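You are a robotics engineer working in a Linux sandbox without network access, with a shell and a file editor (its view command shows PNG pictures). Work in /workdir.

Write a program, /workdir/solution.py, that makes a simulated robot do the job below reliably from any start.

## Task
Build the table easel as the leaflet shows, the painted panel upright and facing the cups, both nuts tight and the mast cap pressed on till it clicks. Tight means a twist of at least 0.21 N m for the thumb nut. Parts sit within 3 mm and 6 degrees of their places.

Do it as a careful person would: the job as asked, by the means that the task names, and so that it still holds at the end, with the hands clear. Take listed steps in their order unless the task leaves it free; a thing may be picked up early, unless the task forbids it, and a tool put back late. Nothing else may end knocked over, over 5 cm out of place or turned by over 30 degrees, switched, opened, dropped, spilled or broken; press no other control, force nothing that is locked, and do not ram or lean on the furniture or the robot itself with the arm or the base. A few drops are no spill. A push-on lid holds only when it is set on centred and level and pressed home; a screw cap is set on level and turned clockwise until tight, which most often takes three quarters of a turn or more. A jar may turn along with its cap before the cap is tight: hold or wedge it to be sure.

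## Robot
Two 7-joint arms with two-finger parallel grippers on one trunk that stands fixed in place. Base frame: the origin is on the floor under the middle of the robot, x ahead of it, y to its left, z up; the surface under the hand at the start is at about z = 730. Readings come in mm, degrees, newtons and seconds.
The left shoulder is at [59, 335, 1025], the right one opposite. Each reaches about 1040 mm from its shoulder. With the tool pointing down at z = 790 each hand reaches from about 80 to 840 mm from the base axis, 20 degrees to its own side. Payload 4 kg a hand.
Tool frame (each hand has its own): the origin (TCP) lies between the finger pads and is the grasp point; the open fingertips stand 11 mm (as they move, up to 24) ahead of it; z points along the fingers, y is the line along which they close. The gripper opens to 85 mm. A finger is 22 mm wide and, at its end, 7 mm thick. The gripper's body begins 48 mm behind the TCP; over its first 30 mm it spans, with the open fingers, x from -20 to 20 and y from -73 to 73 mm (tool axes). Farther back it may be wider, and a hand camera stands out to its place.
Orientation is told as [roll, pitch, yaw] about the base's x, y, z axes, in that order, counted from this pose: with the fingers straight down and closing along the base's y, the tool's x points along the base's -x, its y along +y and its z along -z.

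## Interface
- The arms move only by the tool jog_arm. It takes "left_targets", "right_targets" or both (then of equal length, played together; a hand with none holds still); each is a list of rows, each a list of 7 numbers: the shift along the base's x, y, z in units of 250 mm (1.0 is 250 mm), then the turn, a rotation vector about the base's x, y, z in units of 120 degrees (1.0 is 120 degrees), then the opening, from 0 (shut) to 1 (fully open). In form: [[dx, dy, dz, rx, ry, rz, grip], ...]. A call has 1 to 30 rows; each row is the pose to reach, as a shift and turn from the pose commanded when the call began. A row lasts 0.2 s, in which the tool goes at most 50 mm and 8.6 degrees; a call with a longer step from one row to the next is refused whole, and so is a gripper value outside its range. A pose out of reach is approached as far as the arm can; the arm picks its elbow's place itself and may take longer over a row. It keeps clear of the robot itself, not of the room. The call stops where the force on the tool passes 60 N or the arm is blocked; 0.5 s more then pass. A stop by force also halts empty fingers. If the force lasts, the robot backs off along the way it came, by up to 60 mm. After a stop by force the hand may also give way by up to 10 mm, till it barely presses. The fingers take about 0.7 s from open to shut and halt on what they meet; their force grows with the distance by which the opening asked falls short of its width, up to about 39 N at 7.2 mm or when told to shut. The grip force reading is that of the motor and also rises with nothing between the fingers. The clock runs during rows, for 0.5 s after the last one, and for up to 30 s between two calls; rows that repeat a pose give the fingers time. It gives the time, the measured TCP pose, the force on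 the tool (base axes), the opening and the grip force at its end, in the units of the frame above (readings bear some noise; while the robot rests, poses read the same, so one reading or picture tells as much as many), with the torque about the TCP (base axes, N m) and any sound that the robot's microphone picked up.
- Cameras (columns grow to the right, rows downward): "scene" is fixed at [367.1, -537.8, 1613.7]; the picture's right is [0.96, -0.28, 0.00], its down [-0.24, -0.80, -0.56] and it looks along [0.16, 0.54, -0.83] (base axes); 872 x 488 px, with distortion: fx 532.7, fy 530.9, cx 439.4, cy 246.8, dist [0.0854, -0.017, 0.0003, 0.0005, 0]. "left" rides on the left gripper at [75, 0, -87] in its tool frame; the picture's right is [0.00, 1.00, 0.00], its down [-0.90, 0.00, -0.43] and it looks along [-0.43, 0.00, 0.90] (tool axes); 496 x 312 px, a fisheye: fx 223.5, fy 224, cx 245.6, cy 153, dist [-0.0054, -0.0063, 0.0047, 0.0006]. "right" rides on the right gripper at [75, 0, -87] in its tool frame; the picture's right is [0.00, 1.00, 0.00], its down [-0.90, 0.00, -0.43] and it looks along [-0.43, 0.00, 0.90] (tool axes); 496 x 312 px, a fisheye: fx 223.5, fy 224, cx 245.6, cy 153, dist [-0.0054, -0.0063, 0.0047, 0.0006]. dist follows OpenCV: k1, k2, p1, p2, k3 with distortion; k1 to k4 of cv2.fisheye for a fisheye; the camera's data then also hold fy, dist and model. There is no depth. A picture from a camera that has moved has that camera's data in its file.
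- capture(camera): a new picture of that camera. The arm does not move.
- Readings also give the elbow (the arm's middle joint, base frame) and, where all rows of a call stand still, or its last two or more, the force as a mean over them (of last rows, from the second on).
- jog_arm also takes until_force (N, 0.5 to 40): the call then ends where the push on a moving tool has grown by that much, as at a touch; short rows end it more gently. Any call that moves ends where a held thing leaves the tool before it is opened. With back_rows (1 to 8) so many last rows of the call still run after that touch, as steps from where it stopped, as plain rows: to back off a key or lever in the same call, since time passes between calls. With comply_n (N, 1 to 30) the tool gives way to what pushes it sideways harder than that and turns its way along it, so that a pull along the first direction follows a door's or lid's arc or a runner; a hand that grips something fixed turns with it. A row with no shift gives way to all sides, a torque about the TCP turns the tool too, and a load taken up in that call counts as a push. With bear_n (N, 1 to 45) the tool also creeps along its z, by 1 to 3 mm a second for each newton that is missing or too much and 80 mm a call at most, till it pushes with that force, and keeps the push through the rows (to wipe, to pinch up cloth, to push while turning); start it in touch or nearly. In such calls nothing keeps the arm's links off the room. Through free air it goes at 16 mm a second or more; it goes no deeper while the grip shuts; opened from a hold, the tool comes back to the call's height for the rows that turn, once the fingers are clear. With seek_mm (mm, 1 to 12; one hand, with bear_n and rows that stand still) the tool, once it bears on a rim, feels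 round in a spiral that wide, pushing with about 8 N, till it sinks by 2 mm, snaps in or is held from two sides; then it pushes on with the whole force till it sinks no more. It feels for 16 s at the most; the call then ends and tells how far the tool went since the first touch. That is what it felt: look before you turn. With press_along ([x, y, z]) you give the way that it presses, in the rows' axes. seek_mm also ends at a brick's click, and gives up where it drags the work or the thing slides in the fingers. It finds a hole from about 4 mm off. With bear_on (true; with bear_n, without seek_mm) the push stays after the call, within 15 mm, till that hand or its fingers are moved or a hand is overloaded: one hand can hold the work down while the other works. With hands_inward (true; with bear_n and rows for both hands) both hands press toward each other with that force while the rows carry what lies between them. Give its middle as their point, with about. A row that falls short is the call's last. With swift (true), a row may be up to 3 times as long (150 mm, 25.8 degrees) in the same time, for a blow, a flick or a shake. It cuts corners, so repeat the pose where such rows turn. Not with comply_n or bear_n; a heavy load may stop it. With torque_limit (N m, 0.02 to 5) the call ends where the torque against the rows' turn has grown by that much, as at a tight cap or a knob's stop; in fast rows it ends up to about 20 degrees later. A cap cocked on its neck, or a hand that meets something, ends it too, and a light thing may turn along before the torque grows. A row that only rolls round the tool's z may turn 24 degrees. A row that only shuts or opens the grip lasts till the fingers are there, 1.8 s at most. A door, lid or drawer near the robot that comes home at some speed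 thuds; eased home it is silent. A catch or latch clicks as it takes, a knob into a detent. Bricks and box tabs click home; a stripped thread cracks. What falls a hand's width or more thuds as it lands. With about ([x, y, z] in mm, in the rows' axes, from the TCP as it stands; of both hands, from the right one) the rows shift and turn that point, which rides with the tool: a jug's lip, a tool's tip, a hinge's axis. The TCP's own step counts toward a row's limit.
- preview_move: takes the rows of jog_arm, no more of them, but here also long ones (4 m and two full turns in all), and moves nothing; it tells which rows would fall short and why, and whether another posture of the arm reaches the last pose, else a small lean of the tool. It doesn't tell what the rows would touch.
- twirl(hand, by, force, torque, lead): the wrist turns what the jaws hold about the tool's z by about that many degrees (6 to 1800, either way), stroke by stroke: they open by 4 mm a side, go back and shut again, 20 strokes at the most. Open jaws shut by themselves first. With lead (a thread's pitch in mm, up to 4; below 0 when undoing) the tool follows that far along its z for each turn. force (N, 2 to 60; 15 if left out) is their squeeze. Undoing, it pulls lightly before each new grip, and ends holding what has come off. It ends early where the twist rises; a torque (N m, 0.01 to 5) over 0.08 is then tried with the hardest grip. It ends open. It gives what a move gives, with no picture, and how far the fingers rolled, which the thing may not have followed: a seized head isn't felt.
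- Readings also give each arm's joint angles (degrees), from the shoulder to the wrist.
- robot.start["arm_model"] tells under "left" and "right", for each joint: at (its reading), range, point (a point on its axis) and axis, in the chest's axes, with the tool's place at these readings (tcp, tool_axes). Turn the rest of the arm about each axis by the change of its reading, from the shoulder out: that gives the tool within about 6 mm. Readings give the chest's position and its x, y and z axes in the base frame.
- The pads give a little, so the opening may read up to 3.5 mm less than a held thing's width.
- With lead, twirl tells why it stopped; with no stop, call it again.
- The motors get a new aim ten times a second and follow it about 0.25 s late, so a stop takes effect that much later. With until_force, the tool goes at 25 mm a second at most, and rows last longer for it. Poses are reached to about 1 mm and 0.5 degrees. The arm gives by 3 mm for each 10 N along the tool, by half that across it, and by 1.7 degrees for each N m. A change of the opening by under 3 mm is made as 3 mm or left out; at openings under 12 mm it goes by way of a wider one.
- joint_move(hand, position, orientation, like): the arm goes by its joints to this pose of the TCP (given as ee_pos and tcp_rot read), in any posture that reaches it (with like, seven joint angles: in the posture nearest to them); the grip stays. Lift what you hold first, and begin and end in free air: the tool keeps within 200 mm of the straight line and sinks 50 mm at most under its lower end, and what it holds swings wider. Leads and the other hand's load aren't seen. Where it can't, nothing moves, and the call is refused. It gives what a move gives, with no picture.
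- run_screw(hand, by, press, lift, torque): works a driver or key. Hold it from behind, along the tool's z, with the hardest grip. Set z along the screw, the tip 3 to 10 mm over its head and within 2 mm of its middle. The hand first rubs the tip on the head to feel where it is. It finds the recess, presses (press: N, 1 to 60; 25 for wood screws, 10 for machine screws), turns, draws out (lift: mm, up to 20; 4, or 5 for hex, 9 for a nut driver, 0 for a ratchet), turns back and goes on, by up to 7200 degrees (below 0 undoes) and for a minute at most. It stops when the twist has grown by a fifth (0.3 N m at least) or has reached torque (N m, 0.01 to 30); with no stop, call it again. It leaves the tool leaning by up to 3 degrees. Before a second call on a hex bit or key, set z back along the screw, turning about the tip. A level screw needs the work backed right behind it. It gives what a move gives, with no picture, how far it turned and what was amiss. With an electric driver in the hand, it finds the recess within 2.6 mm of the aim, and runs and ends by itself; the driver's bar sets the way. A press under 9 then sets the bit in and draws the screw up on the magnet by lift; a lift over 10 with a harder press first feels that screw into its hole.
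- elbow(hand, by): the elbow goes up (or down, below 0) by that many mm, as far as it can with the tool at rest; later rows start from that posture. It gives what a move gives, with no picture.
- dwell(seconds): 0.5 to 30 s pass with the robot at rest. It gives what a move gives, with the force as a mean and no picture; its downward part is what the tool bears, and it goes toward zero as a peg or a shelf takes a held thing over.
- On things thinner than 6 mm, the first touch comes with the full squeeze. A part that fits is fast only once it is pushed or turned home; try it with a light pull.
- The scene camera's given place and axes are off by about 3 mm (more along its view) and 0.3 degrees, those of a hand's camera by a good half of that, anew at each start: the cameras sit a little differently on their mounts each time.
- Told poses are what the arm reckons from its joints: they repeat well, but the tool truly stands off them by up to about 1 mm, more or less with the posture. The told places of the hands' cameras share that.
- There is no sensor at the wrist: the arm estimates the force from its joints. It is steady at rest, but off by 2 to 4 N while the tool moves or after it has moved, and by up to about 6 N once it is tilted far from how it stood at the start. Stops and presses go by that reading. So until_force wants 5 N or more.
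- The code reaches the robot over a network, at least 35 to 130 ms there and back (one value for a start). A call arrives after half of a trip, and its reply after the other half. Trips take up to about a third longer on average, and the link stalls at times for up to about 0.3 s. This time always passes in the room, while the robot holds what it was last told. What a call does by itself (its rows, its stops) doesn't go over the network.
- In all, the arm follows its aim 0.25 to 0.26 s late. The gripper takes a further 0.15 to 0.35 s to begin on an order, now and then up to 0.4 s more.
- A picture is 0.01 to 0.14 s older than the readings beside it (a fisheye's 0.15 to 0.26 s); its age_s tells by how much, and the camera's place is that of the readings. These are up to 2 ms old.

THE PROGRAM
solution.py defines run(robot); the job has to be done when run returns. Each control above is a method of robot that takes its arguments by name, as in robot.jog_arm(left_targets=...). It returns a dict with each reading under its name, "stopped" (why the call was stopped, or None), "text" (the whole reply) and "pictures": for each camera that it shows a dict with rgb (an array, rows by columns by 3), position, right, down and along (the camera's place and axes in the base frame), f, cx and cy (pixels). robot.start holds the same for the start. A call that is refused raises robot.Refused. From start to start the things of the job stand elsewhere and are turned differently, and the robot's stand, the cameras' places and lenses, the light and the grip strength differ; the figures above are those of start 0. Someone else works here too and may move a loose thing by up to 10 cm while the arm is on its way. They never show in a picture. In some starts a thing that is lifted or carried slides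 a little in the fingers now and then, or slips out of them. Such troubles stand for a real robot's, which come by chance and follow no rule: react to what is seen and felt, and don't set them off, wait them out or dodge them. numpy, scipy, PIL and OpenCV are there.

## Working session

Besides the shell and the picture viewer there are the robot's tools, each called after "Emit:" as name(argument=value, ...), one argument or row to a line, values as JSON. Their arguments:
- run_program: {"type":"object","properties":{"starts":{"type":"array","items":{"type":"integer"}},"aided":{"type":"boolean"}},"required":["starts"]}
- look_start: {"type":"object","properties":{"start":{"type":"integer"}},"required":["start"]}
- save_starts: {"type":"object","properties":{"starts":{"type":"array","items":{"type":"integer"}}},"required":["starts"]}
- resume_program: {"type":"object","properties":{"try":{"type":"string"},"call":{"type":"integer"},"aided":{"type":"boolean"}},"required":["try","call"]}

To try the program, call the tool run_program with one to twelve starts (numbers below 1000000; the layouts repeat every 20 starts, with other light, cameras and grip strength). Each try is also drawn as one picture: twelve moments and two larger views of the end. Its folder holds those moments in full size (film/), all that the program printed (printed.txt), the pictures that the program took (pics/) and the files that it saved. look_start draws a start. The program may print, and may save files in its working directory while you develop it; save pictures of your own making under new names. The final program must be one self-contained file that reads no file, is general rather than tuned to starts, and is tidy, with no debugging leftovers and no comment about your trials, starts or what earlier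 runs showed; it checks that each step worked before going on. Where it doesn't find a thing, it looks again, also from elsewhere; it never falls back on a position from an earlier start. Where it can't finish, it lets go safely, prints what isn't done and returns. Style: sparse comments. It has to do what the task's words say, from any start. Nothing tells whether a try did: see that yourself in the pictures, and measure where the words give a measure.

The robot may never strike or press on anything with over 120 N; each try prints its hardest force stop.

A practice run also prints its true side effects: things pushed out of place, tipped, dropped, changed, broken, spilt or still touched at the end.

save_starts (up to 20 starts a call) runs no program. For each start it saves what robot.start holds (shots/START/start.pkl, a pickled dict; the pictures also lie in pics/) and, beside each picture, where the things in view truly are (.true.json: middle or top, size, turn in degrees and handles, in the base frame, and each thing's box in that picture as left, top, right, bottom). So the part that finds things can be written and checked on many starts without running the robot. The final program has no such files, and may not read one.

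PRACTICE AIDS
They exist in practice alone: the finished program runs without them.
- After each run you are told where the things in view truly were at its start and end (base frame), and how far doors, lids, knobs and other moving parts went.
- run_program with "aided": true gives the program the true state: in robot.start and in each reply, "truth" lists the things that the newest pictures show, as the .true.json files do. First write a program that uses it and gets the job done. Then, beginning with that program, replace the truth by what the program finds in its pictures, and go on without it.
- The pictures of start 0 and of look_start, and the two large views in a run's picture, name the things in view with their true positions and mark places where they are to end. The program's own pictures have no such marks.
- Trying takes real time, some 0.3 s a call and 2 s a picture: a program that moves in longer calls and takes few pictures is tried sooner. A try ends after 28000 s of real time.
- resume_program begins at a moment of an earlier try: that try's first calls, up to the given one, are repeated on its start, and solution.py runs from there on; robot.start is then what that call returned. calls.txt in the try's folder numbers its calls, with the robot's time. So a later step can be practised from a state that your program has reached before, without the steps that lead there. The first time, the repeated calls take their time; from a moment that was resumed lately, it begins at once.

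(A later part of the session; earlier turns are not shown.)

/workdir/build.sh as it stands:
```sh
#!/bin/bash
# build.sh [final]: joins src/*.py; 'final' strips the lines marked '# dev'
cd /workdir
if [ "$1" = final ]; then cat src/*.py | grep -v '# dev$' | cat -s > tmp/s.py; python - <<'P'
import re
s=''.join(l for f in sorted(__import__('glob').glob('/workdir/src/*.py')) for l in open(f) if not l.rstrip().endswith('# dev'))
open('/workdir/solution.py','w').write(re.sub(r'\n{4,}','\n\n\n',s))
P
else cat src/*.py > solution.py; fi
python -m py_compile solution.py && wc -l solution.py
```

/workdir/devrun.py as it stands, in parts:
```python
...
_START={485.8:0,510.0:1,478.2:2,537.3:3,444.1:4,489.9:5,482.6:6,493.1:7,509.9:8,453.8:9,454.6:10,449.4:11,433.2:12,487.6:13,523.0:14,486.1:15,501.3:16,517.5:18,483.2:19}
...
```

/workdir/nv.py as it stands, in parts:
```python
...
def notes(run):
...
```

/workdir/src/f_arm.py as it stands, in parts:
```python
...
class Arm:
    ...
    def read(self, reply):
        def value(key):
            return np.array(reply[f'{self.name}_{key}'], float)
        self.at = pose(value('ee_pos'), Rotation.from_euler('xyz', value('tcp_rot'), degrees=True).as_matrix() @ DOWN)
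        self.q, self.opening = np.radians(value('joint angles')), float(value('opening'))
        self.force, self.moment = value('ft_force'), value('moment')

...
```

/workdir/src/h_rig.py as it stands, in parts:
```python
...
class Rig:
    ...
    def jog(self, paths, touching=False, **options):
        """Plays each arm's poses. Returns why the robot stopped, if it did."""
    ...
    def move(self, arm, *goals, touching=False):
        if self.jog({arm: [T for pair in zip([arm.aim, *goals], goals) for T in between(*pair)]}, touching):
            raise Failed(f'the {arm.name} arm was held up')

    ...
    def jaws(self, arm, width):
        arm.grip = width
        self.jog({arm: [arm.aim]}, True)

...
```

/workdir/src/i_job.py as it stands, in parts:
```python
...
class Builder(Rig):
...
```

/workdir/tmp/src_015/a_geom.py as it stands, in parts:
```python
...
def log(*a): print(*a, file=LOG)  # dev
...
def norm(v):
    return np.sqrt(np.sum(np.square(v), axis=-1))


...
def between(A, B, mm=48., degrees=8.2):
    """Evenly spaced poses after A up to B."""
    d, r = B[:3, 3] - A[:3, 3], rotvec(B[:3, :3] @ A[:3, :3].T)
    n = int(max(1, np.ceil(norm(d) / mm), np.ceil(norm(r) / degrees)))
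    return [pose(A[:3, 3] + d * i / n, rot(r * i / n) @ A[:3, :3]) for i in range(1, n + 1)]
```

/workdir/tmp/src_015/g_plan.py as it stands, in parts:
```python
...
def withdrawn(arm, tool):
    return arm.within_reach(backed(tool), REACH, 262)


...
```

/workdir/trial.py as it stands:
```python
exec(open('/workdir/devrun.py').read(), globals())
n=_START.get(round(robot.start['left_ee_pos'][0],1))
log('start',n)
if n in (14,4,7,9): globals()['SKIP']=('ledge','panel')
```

```bash
cd /workdir && cat src/i_job.py
```

```text
# ---------------------------------------------------------------- building

# The leaflet's steps: a part, and on which side of the easel it goes.
STEPS = [(kind, side) for kind, sides in (
    ('upright', SIDES), ('peg', SIDES), ('ledge', [0]), ('rail', [0]), ('washer', SIDES), ('nut', SIDES), ('mast', [0]),
    ('peg', [0]), ('panel', [0]), ('clamp', [0]), ('cap', [0]), ('cup', SIDES)) for side in sides]
SEARCH = [np.zeros(3)] + [n * r for r, k in ((.7, 4), (1.4, 6), (2.2, 9)) for n in circle(k)[np.argsort(np.arange(k) % 3, kind='stable')]]
PITCH, TIGHT = 1.2, .36
SWEEPS, LOAD, HOVER = (6, -6, 0), 1.8, 1.
# Sharp square fits go in corner first: the corner, the tilt, where it starts beside its place and how far past that it is drawn.
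CORNERS = {
    'ledge': ((-10.5, 0, 0), (0, -10, 0), (-1.5, -2, 0), (2, 0, 0)),
    'mast': ((-4.2, 7.7, -21), (-10, -14, 0), (2, -2.5, 0), (-2.5, 1.2, 0)),
    'clamp': ((-7.5, 11.5, 0), (-8, -10, 0), (-1.5, 1.5, 0), (2.5, -1.2, 0)),
}


class Site:
    """Where a part first meets its place (entry), where it is let go (handed), where it ends, and what guides it.

    Over the last `lead` mm before its entry it is already between other parts.
    """

    def __init__(self, kind, entry, final, guides, lead=0., rest=0.):
        self.kind, self.entry, self.final, self.guides, self.lead = kind, entry, final, guides, lead
        self.way = unit(final[:3, 3] - entry[:3, 3])
        self.handed = shifted(final, -self.way * rest)
        self.corner, self.tilt, self.aside, self.past = np.array(CORNERS.get(kind, np.zeros((4, 3)))) @ entry[:3, :3].T
        self.track = [self.before(lead + (12 if rest else 22)), self.before(3), self.before(-16 if kind == 'ledge' else -4), self.handed]
        if kind == 'panel':
            self.track.insert(0, shifted(self.track[0], entry[:3, 0] * -45))

    def before(self, distance, aside=0.):
        # The ledge keeps what tilt its play allows, which spares the arm's reach.
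        tilts = ((-100, -85, -16, -10, -5, -3), (0, .25, .25, .4, .7, 1)) if self.kind == 'ledge' else ((-3.5, -2), (0, 1))
        T = turned(self.entry, self.tilt * np.interp(distance, *tilts), self.entry[:3, 3] + self.corner)
        return shifted(T, aside - self.way * distance)

    def depth(self, T):
        """How far a part's leading corner has gone in."""
        return self.way @ (place(T, self.corner @ self.entry[:3, :3]) - self.entry[:3, 3] - self.corner)

    def short(self, thing):
        """How far a held part still has to go."""
        return self.way @ (self.handed[:3, 3] - thing.T[:3, 3])


class Builder(Rig):
    def site(self, kind, side):
        def on(thing, at, depth, R=LEVEL, **more):
            final = thing.T @ pose(at, R)
            return Site(kind, final @ pose(Z * depth), final, [thing], **more)

        def across(height):
            a, b = (place(post.T, Z * height) for post in posts)
            return pose((a + b) / 2, swing(Y, (b - a) * [1, 1, 0]))

        posts = [self.fitted.get(('upright', s)) for s in SIDES]
        post, ledge, rail, mast = (self.fitted.get(key) for key in (('upright', side), ('ledge', 0), ('rail', 0), ('mast', 0)))
        if kind == 'upright':
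            return on(self.base, (0, side * POST, 0), 20)
        if kind == 'peg':
            return on(post, (-10, 0, 32), -29.3, LYING) if side else on(rail, (13, 0, 11), -29.3, LYING.T, rest=14)
        if kind == 'ledge':
            return Site(kind, across(146), across(35.5), posts, 38)
        if kind == 'rail':
            return Site(kind, across(184), across(146), posts)
        if kind in ('washer', 'nut'):
            return Site(kind, *[pose(place(post.T, Z * z)) for z in (184, 171 if kind == 'washer' else 179)], [post])
        if kind == 'mast':
            return on(rail, (0, 0, 22), 21)
        if kind == 'panel':
            return on(ledge, (-21.5, 0, 10), 10, lead=10)
        if kind == 'clamp':
            return on(mast, (0, 0, 28), 28, lead=9)
        if kind == 'cap':
            return on(mast, (0, 0, 56), 9)
        return on(self.base, (-80, side * 36, -5), 5)

    def loose(self, kind):
        return [t for t in self.things if t.kind == kind and t not in self.fitted.values()]

    # ------------------------------------------------------------ keeping track

    def follow_easel(self, views, guides=()):
        """Brings the easel, and then the parts that are to guide the next one, in line with the pictures."""
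        level = shifted(self.base.T, Z * (MAT + 26 - self.base.T[2, 3]))
        update(self.base, views, self.things, doubt((.7, .7, .3), (.01, .01, .2)), doubt((4., 4., .3), (.01, .01, 2.)),
               level, list(self.fitted.values()))
        for thing in guides:
            R, step = thing.T[:3, :3], next((k for k, t in self.fitted.items() if t is thing), None)
            if thing.kind == 'upright':
                foot = R @ (-Z * 10 - thing.shape.middle)
                update(thing, views, self.things, doubt((.4, .4, .15), (.3, .3, 1.), R, foot),
                       doubt((.6, .6, .15), (1.2, 1.2, 1.5), R, foot), self.site(*step).final)
            elif step:
                update(thing, views, self.things, doubt((.8, .8, .25), (.25, .25, .4)), doubt((2.5, 2.5, .4), (.7, .7, 1.)))

    def follow_load(self, arm, view):
        """Measures how the part sits in the fingers. Tells whether it has slipped."""
        thing, R = arm.thing, arm.at[:3, :3]
        pinch = place(arm.at, Z * (tip(arm.plan.grip.width) - 6))
        prior = arm.at @ arm.seat
        near, far = (doubt(shift, turn, R, pinch - thing.middle) for shift, turn in (((.5, .2, .5), (.3, .6, .3)), ((3., .2, 3.), (.4, 7., .5))))
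        jumps = [turned(thing.T, R[:, 1] * a, pinch) for a in (-18, -8, 8, 18)] + [shifted(thing.T, R @ n * 5) for n in (X, -X, Z, -Z)]
        slipped = update(thing, [view], self.things, near, far, prior, jumps=jumps * (thing.kind != 'washer'))
        arm.hold = inv(arm.at) @ thing.T
        if slipped:
            arm.seat = arm.hold
        return slipped

    # ------------------------------------------------------------ taking and letting go

    def confirm(self, thing, view):
        """Makes sure that a thing is still there, and measures its place once more."""
        seen, others = Thing(thing.kind, thing.T), [t for t in self.things if t is not thing]
        tilt = .3 if levelled(thing, others) else 2.
        update(seen, [view], others, doubt((1., 1., .4), (tilt, tilt, 1.5)), doubt((4., 4., .4), (tilt, tilt, 6.)))
        if support(seen, [view], others)[1] > 40 and merit(seen, [view], others) < .33:
            self.note('not there', [view], [thing])  # dev
            raise Astray
        was = thing.T  # dev
        thing.T = seen.T
        self.note('take', [view], [thing], offset(thing.T, was, thing.shape.middle).round(1))  # dev

    def take(self, thing, way):
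        arm, grip = way.arm, way.grip
        self.use(arm)
        arm.grip = way.gapes[0]
        tool = thing.T @ way.taken
        self.reach(arm, backed(tool), [tool, lifted(arm, thing, tool)])
        self.confirm(thing, self.look(arm))
        tool = thing.T @ way.taken
        self.move(arm, backed(tool, 22))
        if self.feel(arm, tool) and gap(arm.at, tool)[0] > 2.5:
            log('   blocked', gap(arm.at, tool), arm.force)  # dev
            self.move(arm, backed(tool))
            raise Astray
        self.jaws(arm, grip.width - 4 if thing.kind == 'cup' else 0)
        log('   grip', arm.opening, grip.width, offset(arm.at, tool, np.zeros(3)))  # dev
        if not -4 < arm.opening - grip.width < 2.5:
            self.jaws(arm, way.gapes[0])
            self.move(arm, backed(tool))
            raise Astray
        # The fingers centre a part and square it up, but leave it as it was along the pads.
        miss = offset(inv(tool) @ arm.at, np.eye(4), np.zeros(3)) * [1, 0, 1, 0, 1, 0]
        arm.thing, arm.plan, arm.hold = thing, way, inv(way.given @ pose(miss[:3], rot(miss[3:])))
        arm.seat = arm.hold
        self.move(arm, lifted(arm, thing, arm.aim))

    def let_go(self, arm, then=None):
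        thing, arm.thing = arm.thing, None
        thing.views = []
        self.jaws(arm, arm.plan.gapes[1])
        if then:
            then(arm, thing)
        self.jog({arm: between(arm.aim, withdrawn(arm, arm.aim))})

    def stages(self, thing):
        """Poses on free spots of the mat in which a part would be easier to take."""
        spots = place(self.mat.T, grid((-120, 121), (-330, 331), 30, 0.).reshape(-1, 3))
        spots = spots[place(inv(self.base.T), spots)[:, 0] < 0]
        solids = Solids.join(t.shape.bulk.moved(t.T) for t in self.things if t not in (thing, self.mat))
        free = np.minimum(solids.distance(spots + Z * 5).min(1), solids.distance(spots + Z * 100).min(1) - 40)
        spots, free = spots[free > 25], free[free > 25]
        cost = np.abs(spots[:, 1]) / 4 + np.abs(spots[:, 0] - 480) / 3 - np.minimum(free, 40 + thing.shape.radius) * 3
        chosen = []
        for spot in spots[np.argsort(cost)]:
            if len(chosen) < 7 and all(norm(spot - p) > 70 for p in chosen):
                chosen.append(spot)
        if thing.kind not in ROUND:
            chosen.insert(2, np.r_[thing.middle[:2], ground(thing.middle, self.things)])
        rests = [RESTS[thing.kind][0][0] if thing.kind != 'clamp' else rot(Y * 11.5)]
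        if thing.T[2, :3] @ rests[0][2] < .6:
            rests += [LYING] if thing.kind in ROUND else [rot((X if thing.kind == 'clamp' else Y) * s * 90) for s in SIDES]
        for rest, spot, yaw in itertools.product(rests, chosen, (0, 90, 180, 270)):
            if yaw == 0 or thing.kind not in ROUND or rest is not LEVEL:
                R = rot(Z * yaw) @ rest
                T = pose(spot - R @ thing.shape.middle * [1, 1, 0] - Z * (thing.shape.hull @ R[2]).min(), R)
                if solids.distance(place(T, thing.shape.hull)).min() > 6:
                    yield T

    def restage(self, thing, track=None):
        """Puts a part down elsewhere, or another way up, so that it can be taken for its place."""
        room = self.room(None, thing)
        for final in self.stages(thing) if thing.kind != 'panel' else ():
            upright = final[2, :3] @ RESTS[thing.kind][0][0][2] > .9
            way = plan(self.arms, room, thing, [shifted(final, Z * 35), final], 12)
            if way and (not upright or not track or plan(self.arms, room, Thing(thing.kind, final), track, 12)):
                break
        else:
            raise Failed(f'there is no way to take the {thing.kind}')
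        log('restage', thing.kind, describe(way, thing.T, final))  # dev
        arm = way.arm
        self.take(thing, way)
        self.reach(arm, shifted(final, Z * 35) @ inv(arm.hold), [final @ inv(arm.hold)])
        view = self.look(arm)
        self.follow_load(arm, view)
        self.note('stage', [view], [thing])  # dev
        self.move(arm, shifted(final, Z * 8) @ inv(arm.hold))
        self.feel(arm, shifted(final, -Z * .5) @ inv(arm.hold), 6, 2)
        thing.T = final
        self.let_go(arm)
        self.inspect(thing, 1)
        return True

    # ------------------------------------------------------------ putting together

    def bring(self, arm, T, touching=False):
        self.move(arm, T @ inv(arm.hold), touching=touching)

    def sight(self, arm, step, views):
        """Measures the held part and its place, with a new picture and the earlier ones that still hold."""
        views.append(self.look(arm))
        old, hold = self.site(*step), arm.hold  # dev
        self.follow_load(arm, views[-1])
        self.follow_easel(views, self.site(*step).guides)
        site = self.site(*step)  # dev
        self.note('sight', views[-1:], [arm.thing] + site.guides, 'hold', offset(arm.hold, hold, np.zeros(3)).round(1), 'site', offset(site.entry, old.entry, np.zeros(3)).round(1))  # dev
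        return self.site(*step)

    def approach(self, arm, step):
        """Carries the held part to just before its place, looking past it on the way."""
        site, views = self.site(*step), []
        tool, *then = site.track @ inv(arm.hold)
        past = shifted(tool, X * -55 if step[0] == 'ledge' else (tool[:3, 0] @ site.way * site.way - tool[:3, 0]) * 35)
        clear = self.room(arm).admits(self.balls(arm), [past] + between(past, tool, 10), 3)
        if step[0] in ('peg', 'panel') or not clear or arm.stretch(past) > REACH or not self.travel(arm, past, [tool, *then]):
            self.reach(arm, tool, then)
        site = self.sight(arm, step, views)
        if step[0] == 'panel':
            self.bring(arm, shifted(site.track[1], site.entry[:3, 0] * 2))
            site = self.sight(arm, step, views)
            self.feel(arm, shifted(site.before(4), site.entry[:3, 0] * 2) @ inv(arm.hold))
            return site
        self.move(arm, site.track[0] @ inv(arm.hold), site.before(site.lead + 9) @ inv(arm.hold))
        site = self.sight(arm, step, views)
        if site.lead:
            self.feel(arm, site.before(4) @ inv(arm.hold))
        return site

    def insert(self, arm, step):
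        """Brings the held part into its place. Where it catches, it is drawn back and tried a little to the side."""
        thing, site = arm.thing, self.approach(arm, step)
        for attempt, aside in enumerate(SEARCH[:6] if thing.kind in CORNERS else SEARCH):
            aside = swing(Z, site.way) @ aside
            if thing.kind in CORNERS:
                entered = self.angle_in(arm, step, aside)
                site, aside = self.site(*step), 0.
            else:
                bias = site.entry[:3, 0] * -1.2 * (thing.kind == 'panel')
                self.bring(arm, site.before(3, aside + bias))
                inside = site.before(-7 if thing.kind == 'peg' else -3, aside + bias) @ inv(arm.hold)
                entered = self.probe(arm, step, inside) if thing.kind == 'peg' else not self.feel(arm, inside, 7, 1.5) or site.short(thing) < 5.5
            if entered:
                length = site.depth(site.handed)
                depths = np.r_[np.arange(site.depth(arm.aim @ arm.hold) + 4, length - 2, 5), length - .5, length + 1]
                stopped = self.jog({arm: [site.before(-d, aside) @ inv(arm.hold) for d in depths]}, True, until_force=7)
                off = thing.T[:3, 3] - site.final[:3, 3] + site.way * site.short(thing)  # dev
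                log('   try', attempt, bool(stopped), 'left %.1f' % site.short(thing), 'off', off.round(1), arm.force, arm.moment)  # dev
                if site.short(thing) < (5.5 if thing.kind == 'cap' else 2.5):
                    return
            depths = np.r_[np.arange(site.depth(thing.T) - 3, -3, -6), -4]
            self.jog({arm: [T for pair in itertools.pairwise([arm.aim] + [site.before(-d) @ inv(arm.hold) for d in depths]) for T in between(*pair, 48, 4)]}, True)
            if attempt % 3 == 1 or thing.kind in (*CORNERS, 'peg'):
                site = self.sight(arm, step, [])
        raise Failed(f'the {thing.kind} does not go in')

    def probe(self, arm, step, tool):
        """Starts a peg in its hole. The loose easel yields before much is felt, so a picture has to tell."""
        site = self.site(*step)
        guide = Thing(site.guides[0].kind, site.guides[0].T)
        before = arm.force  # dev
        stopped = self.feel(arm, tool, 5, 1.5)
        view = self.look(arm)
        self.follow_load(arm, view)
        others = [t for t in self.things if t is not site.guides[0]]
        refine(guide, [view], others, (8, 6, 4, 3, 2), doubt((4., 1., .3), (.5, 1., .5), self.base.T[:3, :3]))
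        depth = site.way @ (arm.thing.T[:3, 3] - site.entry[:3, 3] - guide.middle + site.guides[0].middle)
        self.note('probe', [view], [arm.thing, guide], stopped, 'depth %.1f' % depth, guide.middle - site.guides[0].middle, arm.force - before)  # dev
        return depth > 4

    def angle_in(self, arm, step, aside):
        """Dips a corner past the rim, draws it against the walls and straightens the part. Tells whether it is in."""
        site, thing = self.site(*step), arm.thing

        def tool(depth, shift):
            return site.before(-depth, aside + shift) @ inv(arm.hold)

        self.move(arm, tool(-4, site.aside))
        self.move(arm, tool(-2, site.aside))
        stopped = self.feel(arm, tool(1.8 if thing.kind == 'ledge' else 3.5, site.aside), 5, .8)
        log('   landed', stopped, '%.1f' % site.depth(thing.T), arm.force, arm.moment)  # dev
        shift = site.aside
        if thing.kind == 'ledge':
            # The loose posts lean along with the ledge. At the end of their play it slides, till they drop into its holes.
            for y in SWEEPS:
                depth, start, shift = site.depth(thing.T) + LOAD, shift, site.entry[:3, :3] @ [-1.5, y, 0]
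                self.jog({arm: between(tool(depth, start), tool(depth, shift), 1.5)}, True)
                log('   swept %.1f' % site.depth(thing.T), arm.force, arm.moment)  # dev
        depth = min(site.depth(thing.T) - HOVER, 2.6)
        poses = [arm.aim, tool(depth, shift), tool(depth, site.past)]
        self.jog({arm: [T for pair in itertools.pairwise(poses) for T in between(*pair, 1.5)]}, True)
        log('   drawn %.1f' % site.depth(thing.T), arm.force, arm.moment)  # dev
        if thing.kind == 'ledge':
            poses = [arm.aim, tool(5, site.past), tool(10, site.past / 3)]
        else:
            poses = [arm.aim, shifted(tool(3.5, site.past), site.way * (depth - 3)), tool(6, site.past / 2)]
        stopped = self.jog({arm: [T for pair in itertools.pairwise(poses) for T in between(*pair, 1.5, 2)]}, True, until_force=7)
        view = self.look(arm)
        self.follow_load(arm, view)
        ends = [site.depth(shifted(thing.T, thing.T[:3, 1] * s * POST * (thing.kind == 'ledge'))) for s in SIDES]
        self.note('angled', [view], [thing], bool(stopped), np.array(ends), arm.force, arm.moment)  # dev
        if min(ends) > (6 if thing.kind == 'ledge' else 3.5):
            self.follow_easel([view])
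            return True

    def examined(self, thing):
        if not thing.checked and thing.kind != 'panel' and (thing.kind in ('nut', 'cap', 'cup') or not levelled(thing, self.things)):
            self.inspect(thing, 1 if thing.T[2, 2] > .98 else 2)
        thing.checked = True
        return thing

    def persist(self, action, choose):
        """Repeats an action till it tells that it is done, and finds the chosen part again if it goes astray."""
        for _ in range(8):
            thing = choose()
            try:
                self.unwind()
                if action(self.examined(thing)):
                    return
            except Astray:
                for arm in self.arms:
                    if arm.thing:
                        arm.thing, thing.fallen = None, True
                self.recover(thing)
                thing.checked = False
        raise Failed(f'the {thing.kind} could not be put in place')

    def fit(self, step):
        def choose():
            final, things = self.site(*step).final, self.loose(step[0])
            if not things:
                raise Failed(f'no {step[0]} was found')
            return min(things, key=lambda t: norm(t.middle - final[:3, 3]) - 100 * (t.T[:3, 2] @ final[:3, 2]))

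        def attempt(thing):
            track = self.site(*step).track
            way = plan(self.arms, self.room(None, thing), thing, track)
            if not way:
                self.restage(thing, track)
                return False
            log('plan', step, describe(way, thing.T, track[-1]))  # dev
            self.take(thing, way)
            self.heard = ''
            self.insert(way.arm, step)
            self.finish(way.arm, step)
            return True

        self.persist(attempt, choose)

    def finish(self, arm, step):
        thing, kind = arm.thing, step[0]
        if kind == 'nut':
            self.turn(arm, thing, 90)
        if kind == 'cap' and 'snap' not in self.heard:
            self.feel(arm, shifted(arm.aim, -Z * 7), 10, 1.5)
            log('   pushed', self.site(*step).short(thing), arm.force)  # dev
        self.let_go(arm, self.shove if step == ('peg', 0) else None)
        thing.T = self.site(*step).final
        if kind == 'washer':
            thing.T = shifted(thing.T, -Z * 3)
        self.fitted[step] = thing
        view = self.look(arm)
        was = thing.T  # dev
        self.follow_easel([view], [thing])
        self.note('done', [view], [thing], offset(thing.T, was, thing.shape.middle).round(1))  # dev
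        if kind == 'nut':
            self.tighten(thing)
        if kind == 'cap' and 'snap' not in self.heard:
            self.press(arm, thing)

    def shove(self, arm, peg):
        """Pushes the started rear peg home with the side of the shut fingers."""
        site, room = self.site('peg', 0), Room([peg])
        back = next(d for d in np.arange(0, 40, .5) if room.admits(hand_balls(3), [shifted(arm.aim, -site.way * d)], .5))
        touch = shifted(arm.aim, -site.way * back)
        self.move(arm, shifted(touch, -site.way * 3))
        self.jaws(arm, 3)
        stopped = self.feel(arm, shifted(touch, site.way * (site.way @ (site.final[:3, 3] - peg.T[:3, 3]) + 1)), 6, 2)
        log('   shoved', back, stopped, gap(touch, arm.at), arm.force)  # dev
        self.move(arm, shifted(arm.aim, -site.way * 4))

    def press(self, arm, cap):
        """Presses the cap home with the fingertips."""
        arm.grip = 3
        top, R = place(cap.T, Z * sum(cap.shape.dome)), arm.aim[:3, :3]
        tool = pose(top - R[:, 2] * tip(3), R)
        self.move(arm, shifted(tool, Z * 15))
        self.jaws(arm, 3)
        for force in (20, 40):
            self.feel(arm, shifted(tool, -Z * 20), force, 2.5)
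            log('   pressed', arm.at[2, 3] - tool[2, 3], arm.force)  # dev
            self.move(arm, shifted(tool, Z * 8))
            if 'snap' in self.heard:
                break
        self.move(arm, arm.within_reach(shifted(tool, Z * 50)))
        self.note('pressed', [self.look(arm)], [cap])  # dev

    # ------------------------------------------------------------ the nuts

    def stroke(self, arm, q, tool, nut, degrees, row=None):
        """The poses of a turn about the nut's axis, as far as the arm can follow them, and the last posture."""
        upright = angle(tool[:3, 2], -Z) < 1
        row = row or (23. if upright else 8.)
        axis, about = (-tool[:3, 2], tool[:3, 3]) if upright else (Z, nut.middle)
        n = int(np.ceil(abs(degrees) / row))
        poses = [shifted(turned(tool, axis * a, about), Z * PITCH * a / 360) for a in np.arange(1, n + 1) * -degrees / n]
        room, balls = self.room(arm, nut), hand_balls(38)
        postures = arm.follow(q, list(itertools.takewhile(lambda T: arm.stretch(T) < REACH - 2 and room.admits(balls, [T]), poses)))
        postures = list(itertools.takewhile(lambda p: arm.slack(p) > min(7, arm.slack(q) - .5), postures))
        return poses[:len(postures)], postures[-1] if postures else q

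    def turn(self, arm, nut, degrees, torque=.25, row=None):
        """Turns the held nut clockwise. Tells how far it went and whether it stopped at the torque."""
        poses = self.stroke(arm, arm.q, arm.aim, nut, degrees, row)[0]
        if not poses:
            return 0., False
        steps = [arm.aim] + poses
        before = arm.moment  # dev
        stopped = self.jog({arm: poses}, True, torque_limit=torque)
        k = min(range(len(steps)), key=lambda i: gap(steps[i], arm.at)[1])
        went = k * gap(*steps[:2])[1]
        log('   turn %.0f of %.0f' % (went, len(poses) * gap(*steps[:2])[1]), bool(stopped), before, arm.moment, arm.force, arm.at[:3, 3], arm.opening)  # dev
        return went, bool(stopped)

    def wrench(self, nut):
        """The arm, its first pose and the length of the longest strokes with which it can turn a nut."""
        for lean, sweep in ((0, 300), (0, 200), (7, 160), (7, 120), (14, 120), (14, 90), (21, 90), (21, 60), (28, 60)):
            for arm in sorted(self.arms, key=lambda a: norm(a.shoulder - nut.middle)):
                inward = unit((arm.shoulder - nut.middle) * [1, 1, 0])
                if arm.stretch(pose(nut.middle + Z * 20, rot(cross(Z, inward) * lean) @ DOWN)) > REACH:
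                    continue
                for yaw in range(0, 360, 20) if lean == 0 else (0, 180):
                    R = rot(cross(Z, inward) * lean) @ swing(-X, inward) @ rot(Z * yaw) @ DOWN
                    tool = turned(pose(place(nut.T, Z * 8.5) - R[:, 2] * (tip(27) - 4), R), Z * sweep / 2, nut.middle)
                    room = self.room(arm, nut)
                    q = arm.route(arm.q, arm.aim, backed(tool, 25), hand_balls(38), room, [tool])[1]
                    if q is not None and len(self.stroke(arm, q, tool, nut, sweep)[0]) * (8 if lean else 23) >= sweep:
                        log('   wrench', arm.name, lean, sweep, yaw)  # dev
                        return arm, tool, sweep
        raise Failed('a nut is out of reach')

    def tighten(self, nut):
        self.use(min(self.arms, key=lambda a: norm(a.shoulder - nut.middle)))
        arm, first, sweep = self.wrench(nut)
        self.use(arm)
        arm.grip, total, snug = 38, 0., 0
        self.travel(arm, backed(first, 25))
        self.feel(arm, first)
        while total < 3600:
            self.jaws(arm, 0)
            went, stopped = self.turn(arm, nut, 50, TIGHT, 2.5) if snug else self.turn(arm, nut, sweep)
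            total += went
            nut.T, first = (shifted(T, -Z * PITCH * went / 360) for T in (nut.T, first))
            self.jaws(arm, 38)
            snug += stopped
            if snug > 2:
                break
            if not snug or went > 20:
                back = self.stroke(arm, arm.q, arm.aim, nut, -went)[0]
                self.jog({arm: [shifted(T, Z * (first[2, 3] - T[2, 3])) for T in back]})
                self.move(arm, first) if gap(arm.aim, first)[0] > 1 or gap(arm.aim, first)[1] > 1 else None
        self.jog({arm: between(arm.aim, withdrawn(arm, arm.aim))})
        view = self.look(arm)
        self.note('tight', [view], [nut], total)  # dev

    def prepare(self):
        """Fetches the parts that would be hard to reach behind the finished easel."""
        for thing in list(self.things):
            x, y, _ = place(inv(self.base.T), thing.middle)
            if thing.kind in KIT and x > 40 and abs(y) < 190:
                self.persist(self.restage, lambda: thing)

    def build(self):
        self.survey()
        for thing in self.things:
            thing.views = self.views
        self.note('survey', self.views[2:], [])  # dev
        self.views = []
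        self.prepare()
        for step in STEPS:
            if step[0] in SKIP or step in SKIP: continue  # dev
            self.fit(step)
            self.views = []
        for arm in self.arms:
            self.park(arm)


def describe(way, start, final):  # dev
    def one(T): return '(z%s x%s s%.0f)' % (T[:3, 2].round(1), T[:3, 0].round(1), way.arm.stretch(T))  # dev
    return ' '.join([way.arm.name, 'w%g' % way.grip.width, str(way.grip.spot), 'c%.1f' % way.grip.cost, one(start @ way.taken), one(final @ way.given), str(way.gapes)])  # dev
# dev
# dev
SKIP = ()  # dev
def run(robot):
    exec(open('/workdir/trial.py').read(), globals(), dict(robot=robot))  # dev
    builder = Builder(robot)
    try:
        builder.build()
    except Failed as reason:
        print('Not finished:', reason)
        log('FAILED', reason)  # dev
```

```bash
cd /workdir && cat trial.py devrun.py all13.sh && cat t13.py && cat nv.py && cat ed.py
```

```text
exec(open('/workdir/devrun.py').read(), globals())
n=_START.get(round(robot.start['left_ee_pos'][0],1))
log('start',n)
if n in (14,4,7,9): globals()['SKIP']=('ledge','panel')
# exec'd at the beginning of run() in dev builds: state dumps, tracebacks
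import pickle as _pk, traceback as _tb, time as _tm, resource as _rs
_START={485.8:0,510.0:1,478.2:2,537.3:3,444.1:4,489.9:5,482.6:6,493.1:7,509.9:8,453.8:9,454.6:10,449.4:11,433.2:12,487.6:13,523.0:14,486.1:15,501.3:16,517.5:18,483.2:19}
def _dump(b,tag):
    st=dict(t=b.reply['t'],things=[(t.kind,t.T,t.checked,t.fallen) for t in b.things],fitted={k:b.things.index(t) for k,t in b.fitted.items() if t in b.things},
        arms=[(a.aim,a.grip,a.mount.error,a.mount.grey,a.mount.patch) for a in b.arms],shots=getattr(b,'shots',-1))
    with open('states.pkl','ab') as f: _pk.dump((tag,st),f)
def _load(b,path,tag):
    with open(path,'rb') as f:
        while True:
            k,st=_pk.load(f)
            if k==tag: break
    b.things=[]
    for kind,T,c,fa in st['things']:
        t=Thing(kind,T); t.checked,t.fallen=c,fa; b.things.append(t)
    b.fitted={k:b.things[i] for k,i in st['fitted'].items()}; b.mat,b.base=b.things[:2]
    for a,(aim,g,e,grey,patch) in zip(b.arms,st['arms']): a.aim,a.grip,a.mount.error,a.mount.grey,a.mount.patch=aim,g,e,grey,patch
    b.shots=st['shots']
_fit0=Builder.fit
def _fit(s,step):
    _dump(s,step); log('== %s t=%.1f cpu=%.0f mem=%d'%(step,s.reply['t'],_tm.process_time(),_rs.getrusage(0).ru_maxrss/1024)); return _fit0(s,step)
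Builder.fit=_fit
_build0=Builder.build
def _build(s):
    try: return _build0(s)
    except Failed: raise
    except Exception: log(_tb.format_exc()); raise Failed('crash')
Builder.build=_build
#!/bin/bash
python t13.py 0 2 4 6 8 10 12 14 16 18 > tmp/p0.txt 2>&1 &
python t13.py 1 3 5 7 9 11 13 15 17 19 > tmp/p1.txt 2>&1; wait; sort -n tmp/p0.txt tmp/p1.txt
# offline test of the whole motion logic with perfect knowledge: t13.py layouts (one = verbose)
import dev
from dev import *
VERB=len(sys.argv)<3
out=[]
def say(*a):
    s=' '.join(map(str,a))
    if VERB:
        if not s.startswith(('   try','   grip','   turn','   landed','   swept','   back','   p')): print(s)
    elif s.startswith('restage'): out.append('R:'+s.split()[1])
    elif s.startswith('   wrench') and ' 0 300' not in s: out.append('w%s/%s'%tuple(s.split()[2:4]))
dev.log=say
class Robot:
    def preview_move(s,**k): return {'text':''}
    def joint_move(s,hand,position,orientation,like):
        a=[a for a in s.b.arms if a.name==hand][0]; s.b.reply['t']+=np.degrees(np.abs(a.q-a.home).max())/20+1; a.q=a.home; a.at=a.rest; s.b.resets+=1
class Sim(Builder):
    resets=0; spun=0
    def read(s,r): pass
    def jog(s,paths,touching=False,**o):
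        for a,p in paths.items():
            Q=a.follow(a.q,p); s.reply['t']+=.2*len(p)+.8
            if 'torque_limit' in o:
                s.spun+=len(p)*gap(a.aim,p[0])[1]
            if len(Q)<len(p): say('SHORT',len(Q),len(p),np.degrees(a.q).round(),p[-1][:3,3],a.stretch(p[-1])); out.append('SHORT'); return 'out of reach'
            if a.thing or not touching:
                room=Room([t for t in s.things if t is not a.thing and t is not s.target])
                if not room.admits(hand_balls(round(a.opening if a.thing else a.grip)),p,-1): say('HIT',p[-1][:3,3]); out.append('HIT:%s'%s.target.kind)
            a.q,a.aim,a.at=Q[-1],p[-1],p[-1]
            if a.thing: a.thing.T=a.at@a.hold
            if 'torque_limit' in o and s.spun>2100: return 'torque'
        return ''
    def jaws(s,a,w): a.grip=w; a.opening=max(w,s.width); s.reply['t']+=1.3
    def look(s,a): s.pics+=1
    def note(s,*a): pass
    def follow_load(s,*a): pass
    def follow_easel(s,*a): pass
    def inspect(s,t,n):
        for _ in range(n): s.vantage(t.middle,130+t.shape.radius)
    def confirm(s,thing,view): pass
    def take(s,thing,way): s.width=way.grip.width; s.target=thing; s.spun=0; Builder.take(s,thing,way)
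    def probe(s,arm,step,tool): s.feel(arm,tool); return True
    def recover(s,t): raise Failed('astray')
    def verify(s,*a): pass
    def press(s,*a): pass
for n in map(int,sys.argv[1:]):
    V,T,O=world(n); r=Robot(); r.start=pickle.load(open('shots/%d/start.pkl'%n,'rb')); b=r.b=Sim(r); b.things=T; b.mat=T[0]; b.base=T[1]; b.pics=0; b.target=T[0]; out.clear(); t0=time.time()
    for t in truths(V,'cup'):
        if sum(q.kind=='cup' for q in T)<2 and all(norm(q.middle-t['centre'])>15 for q in T): T.append(at('cup',t['centre']))
    for t in list(T): T+=fixtures(t,b.mat)
    if hasattr(b,'prepare'): b.prepare()
    for step in STEPS:
        try: b.fit(step)
        except Failed as e:
            say('FAIL',step,e); out.append('FAIL:%s%d(%s)'%(*step,str(e)[:24]))
            th=next((a.thing for a in b.arms if a.thing),None) or b.fitted.get(step) or b.loose(step[0])[0]; th.T=b.site(*step).final; b.fitted[step]=th
            for a in b.arms: a.thing=None; a.q,a.aim,a.at=a.home,a.rest,a.rest
    print(n,O[:2],'t%d p%d u%d cpu%d'%(b.reply['t'],b.pics,b.resets,time.time()-t0),*out,flush=True)
# helpers to replay the notes of a run
from dev import *
class N: pass
def notes(run):
    out=[]; M={}
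    with open('/workdir/runs/%s/notes.pkl'%run,'rb') as f:
        while True:
            try: d=pickle.load(f)
            except EOFError: break
            focal,centre,bend,told,err,grey=d['cam']; m=Mount(); m.grey=grey
            pic=dict(rgb=cv2.imdecode(d['png'],1),f=focal[0],fy=focal[1],cx=centre[0],cy=centre[1],dist=bend,position=told[:3,3],right=told[:3,0],down=told[:3,1],along=told[:3,2])
            v=View(pic,d['tool'],d['width'],m); m.error=err; m.grey=v.grey=grey; v.truth=d['truth']; v.number=d['n']; v.tag=d['tag']
            v.things=[Thing(k,T) for k,T,_ in d['things']]; v.focus=[t for t,x in zip(v.things,d['things']) if x[2]]
            out.append(v)
    return out
def pick(V,n): return [v for v in V if v.number==n][-1]
def show(run,nums,size=560,pad=25,extra=()):
    V=notes(run); ims=[]
    for n in nums:
        v=pick(V,n); im=draw(v,v.focus+[t for t in v.things if t.kind in extra],crop=v.focus[:1],others=v.things,pad=pad,size=size).copy()
        cv2.putText(im,'%d %s'%(n,v.tag),(3,15),0,.5,(255,255,255),1); ims.append(im)
    sheet(ims)
if __name__=='__main__':
    show(sys.argv[1],list(map(int,sys.argv[2].split(','))),*map(int,sys.argv[3:]))
def P(f): return '/workdir/src/'+[n for n in __import__('os').listdir('/workdir/src') if n.startswith(f)][0]
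def sub(f,a,b,n=1):
    f=P(f); s=open(f).read(); assert s.count(a)>=1,(f,a); open(f,'w').write(s.replace(a,b) if n==0 else s.replace(a,b,n))
def cut(f,a,b,new):
    f=P(f); s=open(f).read(); i=s.index(a); j=s.index(b,i+1); open(f,'w').write(s[:i]+new+s[j:])
```

```bash
cd /workdir && time ./all13.sh 2>&1 | tail -40
```

```text
0 [50.  0.] t727 p79 u3 cpu9 HIT:cap
1 [0. 0.] t673 p81 u2 cpu12
2 [  0. 100.] t731 p87 u4 cpu10 R:cup R:upright
3 [-50. 100.] t712 p84 u3 cpu12 R:upright
4 [-100. -100.] t703 p82 u3 cpu12 R:peg HIT:cap
5 [-50.   0.] t703 p84 u2 cpu13 R:upright HIT:cap
6 [-50.   0.] t683 p83 u1 cpu12 R:upright HIT:cap
7 [50. 50.] t777 p82 u2 cpu11 w0/200
8 [-50. -50.] t702 p84 u4 cpu7 R:cup HIT:cap
9 [ 50. 100.] t742 p85 u3 cpu9 R:cup SHORT HIT:cap
10 [-100.  100.] t732 p85 u3 cpu24 FAIL:upright1(there is no way to take ) R:mast R:mast
11 [-50. -50.] t713 p84 u6 cpu8 R:cup HIT:cap
12 [-50.   0.] t708 p82 u2 cpu13 R:upright
13 [50. 50.] t718 p81 u1 cpu9 w0/200 SHORT
14 [100. -50.] t914 p86 u3 cpu7 R:upright w7/120 w7/120 HIT:cap
15 [0. 0.] t682 p81 u4 cpu9 HIT:cap
16 [100.  50.] t854 p81 u2 cpu6 R:cup w14/90 HIT:cap
17 [50. 50.] t763 p79 u3 cpu7 w0/200 HIT:cap
18 [ 0. 50.] t745 p86 u3 cpu12 R:upright R:upright HIT:cap
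19 [-50. 100.] t754 p86 u4 cpu10 R:cup R:upright HIT:cap
real	1m57.925s
user	3m42.132s
sys	0m0.266s
```

```bash
cd /workdir && grep -n -i "turn \|tight\|wrench" runs/015_start1/log.txt | head -60; ls runs/015_start1; cat runs/015_start1/printed.txt | head; python - <<'E'
import pickle
from nv import *
V=notes('015_start1')
for v in V:
    if v.tag in('tight',):
        print(v.number,[q for q in v.truth if 'nut' in q['name']])
E
```

```text
calls.txt
film
film.png
log.txt
notes.pkl
pics
printed.txt
solution.py
states.pkl
Not finished: the ledge does not go in
```

```bash
cd /workdir && grep -n -i "turn \|tight\|wrench" runs/015_start7/log.txt | head -60; python - <<'E'
import pickle
from nv import *
V=notes('015_start7')
for v in V:
    if v.tag in('tight',):
        print(v.number,[q for q in v.truth if 'nut' in q['name']])
E
tail -30 runs/015_start7/calls.txt
```

```text
112:   turn 75 of 75 False [-0.28 -0.2  -0.02] [-0.24  0.05  0.06] [-1.5 -0.9  0.3] [657.   22.6 976. ] 28.2
115:   wrench left 0 300 160
117:   turn 300 of 300 False [0.09 0.06 0.09] [0.09 0.   0.04] [0.3 0.6 0.2] [659.9  14.4 974. ] 27.5
118:   turn 279 of 279 False [-0.06  0.02  0.06] [-0.19 -0.11 -0.07] [0.2 1.9 1.5] [659.6  14.5 973.1] 27.2
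119:   turn 279 of 279 False [-0.08  0.23 -0.05] [ 0.25  0.09 -0.01] [ 0.4 -0.1  4.6] [659.6  14.9 972.8] 28.2
120:   turn 279 of 279 False [ 0.11  0.11 -0.11] [0.19 0.09 0.11] [ 1.2 -0.4  1.3] [659.8  14.4 971.2] 28.2
121:   turn 279 of 279 False [ 0.16  0.06 -0.04] [0.03 0.1  0.01] [0.2 1.2 2.6] [660.1  14.4 970.7] 27.2
122:   turn 300 of 300 False [-0.18  0.17  0.04] [-0.14 -0.08 -0.03] [-0.6  2.5  3.5] [659.7  14.6 969.3] 27.2
123:   turn 300 of 300 False [ 0.13  0.24 -0.06] [ 0.19  0.06 -0.07] [ 0.3 -0.2  0.2] [660.   14.3 968.5] 27.2
125:   turn 86 of 279 True [-0.13  0.12  0.07] [ 0.    0.04 -0.07] [0.5 0.2 1.3] [659.7  14.3 967.5] 27.2
127:   turn 5 of 50 True [0.   0.01 0.03] [-0.08  0.03  0.08] [0.6 1.3 2.3] [659.7  15.5 968.2] 27.2
128:   turn 50 of 50 False [-0.08  0.05  0.06] [-0.14 -0.01  0.17] [ 0.2  1.  -0.1] [660.1  15.3 967.8] 27.5
130:   turn 5 of 50 True [ 0.04 -0.15  0.04] [-0.03  0.28  0.08] [1.8 1.4 1.1] [659.5  14.4 967.4] 27.2
131:404 tight #[48] nut m0.56 e[-0.5 -0.6 -0.8] t0/0 2160.000000000007
151:   turn 22 of 22 False [-0.59  0.33 -0.4 ] [-0.24  0.31 -0.26] [-0.9 -1.4  5.1] [643.7 199.2 968.8] 27.2
156:   wrench left 0 300 160
158:   turn 300 of 300 False [-0.26 -0.03  0.18] [-0.14  0.14 -0.03] [0.7 0.9 1.4] [660.8 194.4 974.2] 27.2
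159:   turn 279 of 279 False [ 0.09 -0.05 -0.02] [-0.15 -0.17 -0.05] [-1.3  1.8  2.8] [661.2 194.4 973.8] 27.2
160:   turn 279 of 279 False [-0.12  0.02  0.02] [-0.11 -0.23  0.02] [-1.   0.9  2.5] [661.2 194.8 972.5] 27.5
161:   turn 279 of 279 False [ 0.17  0.13 -0.01] [ 0.   -0.06  0.02] [-0.6  0.9  1. ] [661.8 194.4 971.7] 28.2
162:   turn 279 of 279 False [-0.05  0.06  0.  ] [-0.14  0.13 -0.03] [0.4 1.7 0.6] [661.2 194.6 970.7] 27.2
163:   turn 279 of 279 False [-0.17 -0.03 -0.05] [-0.02  0.16 -0.03] [0.8 0.5 1.8] [661.4 194.6 970.1] 27.2
164:   turn 279 of 279 False [-0.22  0.11  0.  ] [ 0.03 -0.23 -0.01] [-1.5 -0.4  1. ] [661.  194.3 968.6] 27.5
166:   turn 214 of 300 True [-0.15 -0.05 -0.04] [-0.05  0.03 -0.11] [0.1 0.9 2.5] [661.  194.6 968.5] 26.9
168:   turn 5 of 50 True [-0.26 -0.05 -0.1 ] [-0.06 -0.02 -0.06] [0.2 1.1 1.5] [661.3 194.  968.3] 27.2
169:   turn 50 of 50 False [-0.02 -0.02 -0.01] [-0.11 -0.04  0.07] [-0.5  1.2 -0.1] [660.9 194.1 968.1] 28.2
171:   turn 43 of 50 True [-0.07  0.12 -0.08] [-0.02  0.   -0.05] [-0.4  0.5  0.4] [660.8 194.8 967.6] 27.2
172:617 tight #[56] nut m0.53 e[ 1.1 -0.4 -0.7] t0/0 2283.2142857143126
48 [{'name': 'thumb nut', 'centre': [539.0, -338.0, 744.0], 'size': [28.0, 28.0, 14.0], 'yaw': 177.0, 'tilt': 90, 'foot_top_z': [726.0, 761.0]}, {'name': 'thumb nut', 'centre': [660.0, 15.0, 947.0], 'size': [28.0, 28.0, 14.0], 'yaw': 84.0, 'tilt': 0, 'foot_top_z': [940.0, 954.0]}]
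56 [{'name': 'thumb nut', 'centre': [660.0, 195.0, 947.0], 'size': [28.0, 28.0, 14.0], 'yaw': -28.0, 'tilt': 0, 'foot_top_z': [940.0, 954.0]}, {'name': 'thumb nut', 'centre': [660.0, 15.0, 947.0], 'size': [28.0, 28.0, 14.0], 'yaw': 84.0, 'tilt': 0, 'foot_top_z': [940.0, 954.0]}]
377 677.5 s jog_arm
378 679.6 s jog_arm
379 680.6 s jog_arm
380 681.6 s jog_arm
381 683.5 s jog_arm
382 684.6 s jog_arm
383 685.6 s jog_arm
384 687.5 s jog_arm
385 688.5 s jog_arm
386 688.7 s capture
387 689.7 s jog_arm
388 691.6 s jog_arm
389 692.6 s jog_arm
390 693.6 s jog_arm
391 695.6 s jog_arm
392 696.6 s jog_arm
393 697.7 s jog_arm
394 699.8 s jog_arm
395 700.8 s jog_arm
396 701.0 s capture
397 702.1 s jog_arm
398 703.9 s jog_arm
399 705.0 s jog_arm
400 706.0 s jog_arm
401 707.9 s jog_arm
402 708.9 s jog_arm
403 709.9 s jog_arm
404 711.9 s jog_arm
405 712.9 s jog_arm
406 713.0 s capture
```

```bash
cd /workdir && cat > trial.py <<'E'
exec(open('/workdir/devrun.py').read(), globals())
n=_START.get(round(robot.start['left_ee_pos'][0],1))
log('start',n)
if n in (4,7): globals()['SKIP']=('ledge','panel')
exec('''
def _yaw(s,arm,nut):
    r=s.robot.capture(camera=arm.name); q=[q for q in r.get('truth') or [] if 'nut' in q['name'] and norm(nut.middle-q['centre'])<20]
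    return [(k['yaw'],k['centre'][2]) for k in q], round(float(np.degrees(np.arctan2(arm.at[1,0],arm.at[0,0]))),1)
_turn0=Builder.turn
def _turn(s,arm,nut,degrees,torque=.25,row=None):
    went,stopped=_turn0(s,arm,nut,degrees,torque,row)
    if stopped or row:
        log('      yaw',_yaw(s,arm,nut),[l for l in s.reply['text'].split('\\n') if 'orque' in l][:2])
        s.last=arm.aim
    return went,stopped
Builder.turn=_turn
_tight0=Builder.tighten
def _tight(s,nut):
    _tight0(s,nut)
    arm=min(s.arms,key=lambda a:norm(a.at[:3,3]-nut.middle))
    s.move(arm,s.last)
    for tq in (.15,.3,.5):
        r=s.robot.twirl(hand=arm.name,by=60,force=60,torque=tq); s.read(r); arm.aim=arm.at
        log('      twirl',tq,r['t'],_yaw(s,arm,nut),r['stopped'],[l for l in r['text'].split('\\n') if not l.startswith(('left','right','chest','t:'))],[k for k in r if not k.startswith(('left','right'))])
    arm.grip=38; s.jaws(arm,38)
    s.jog({arm: between(arm.aim, withdrawn(arm, arm.aim))})
Builder.tighten=_tight
''',globals())
E
./build.sh
```

```text
2046 solution.py
```

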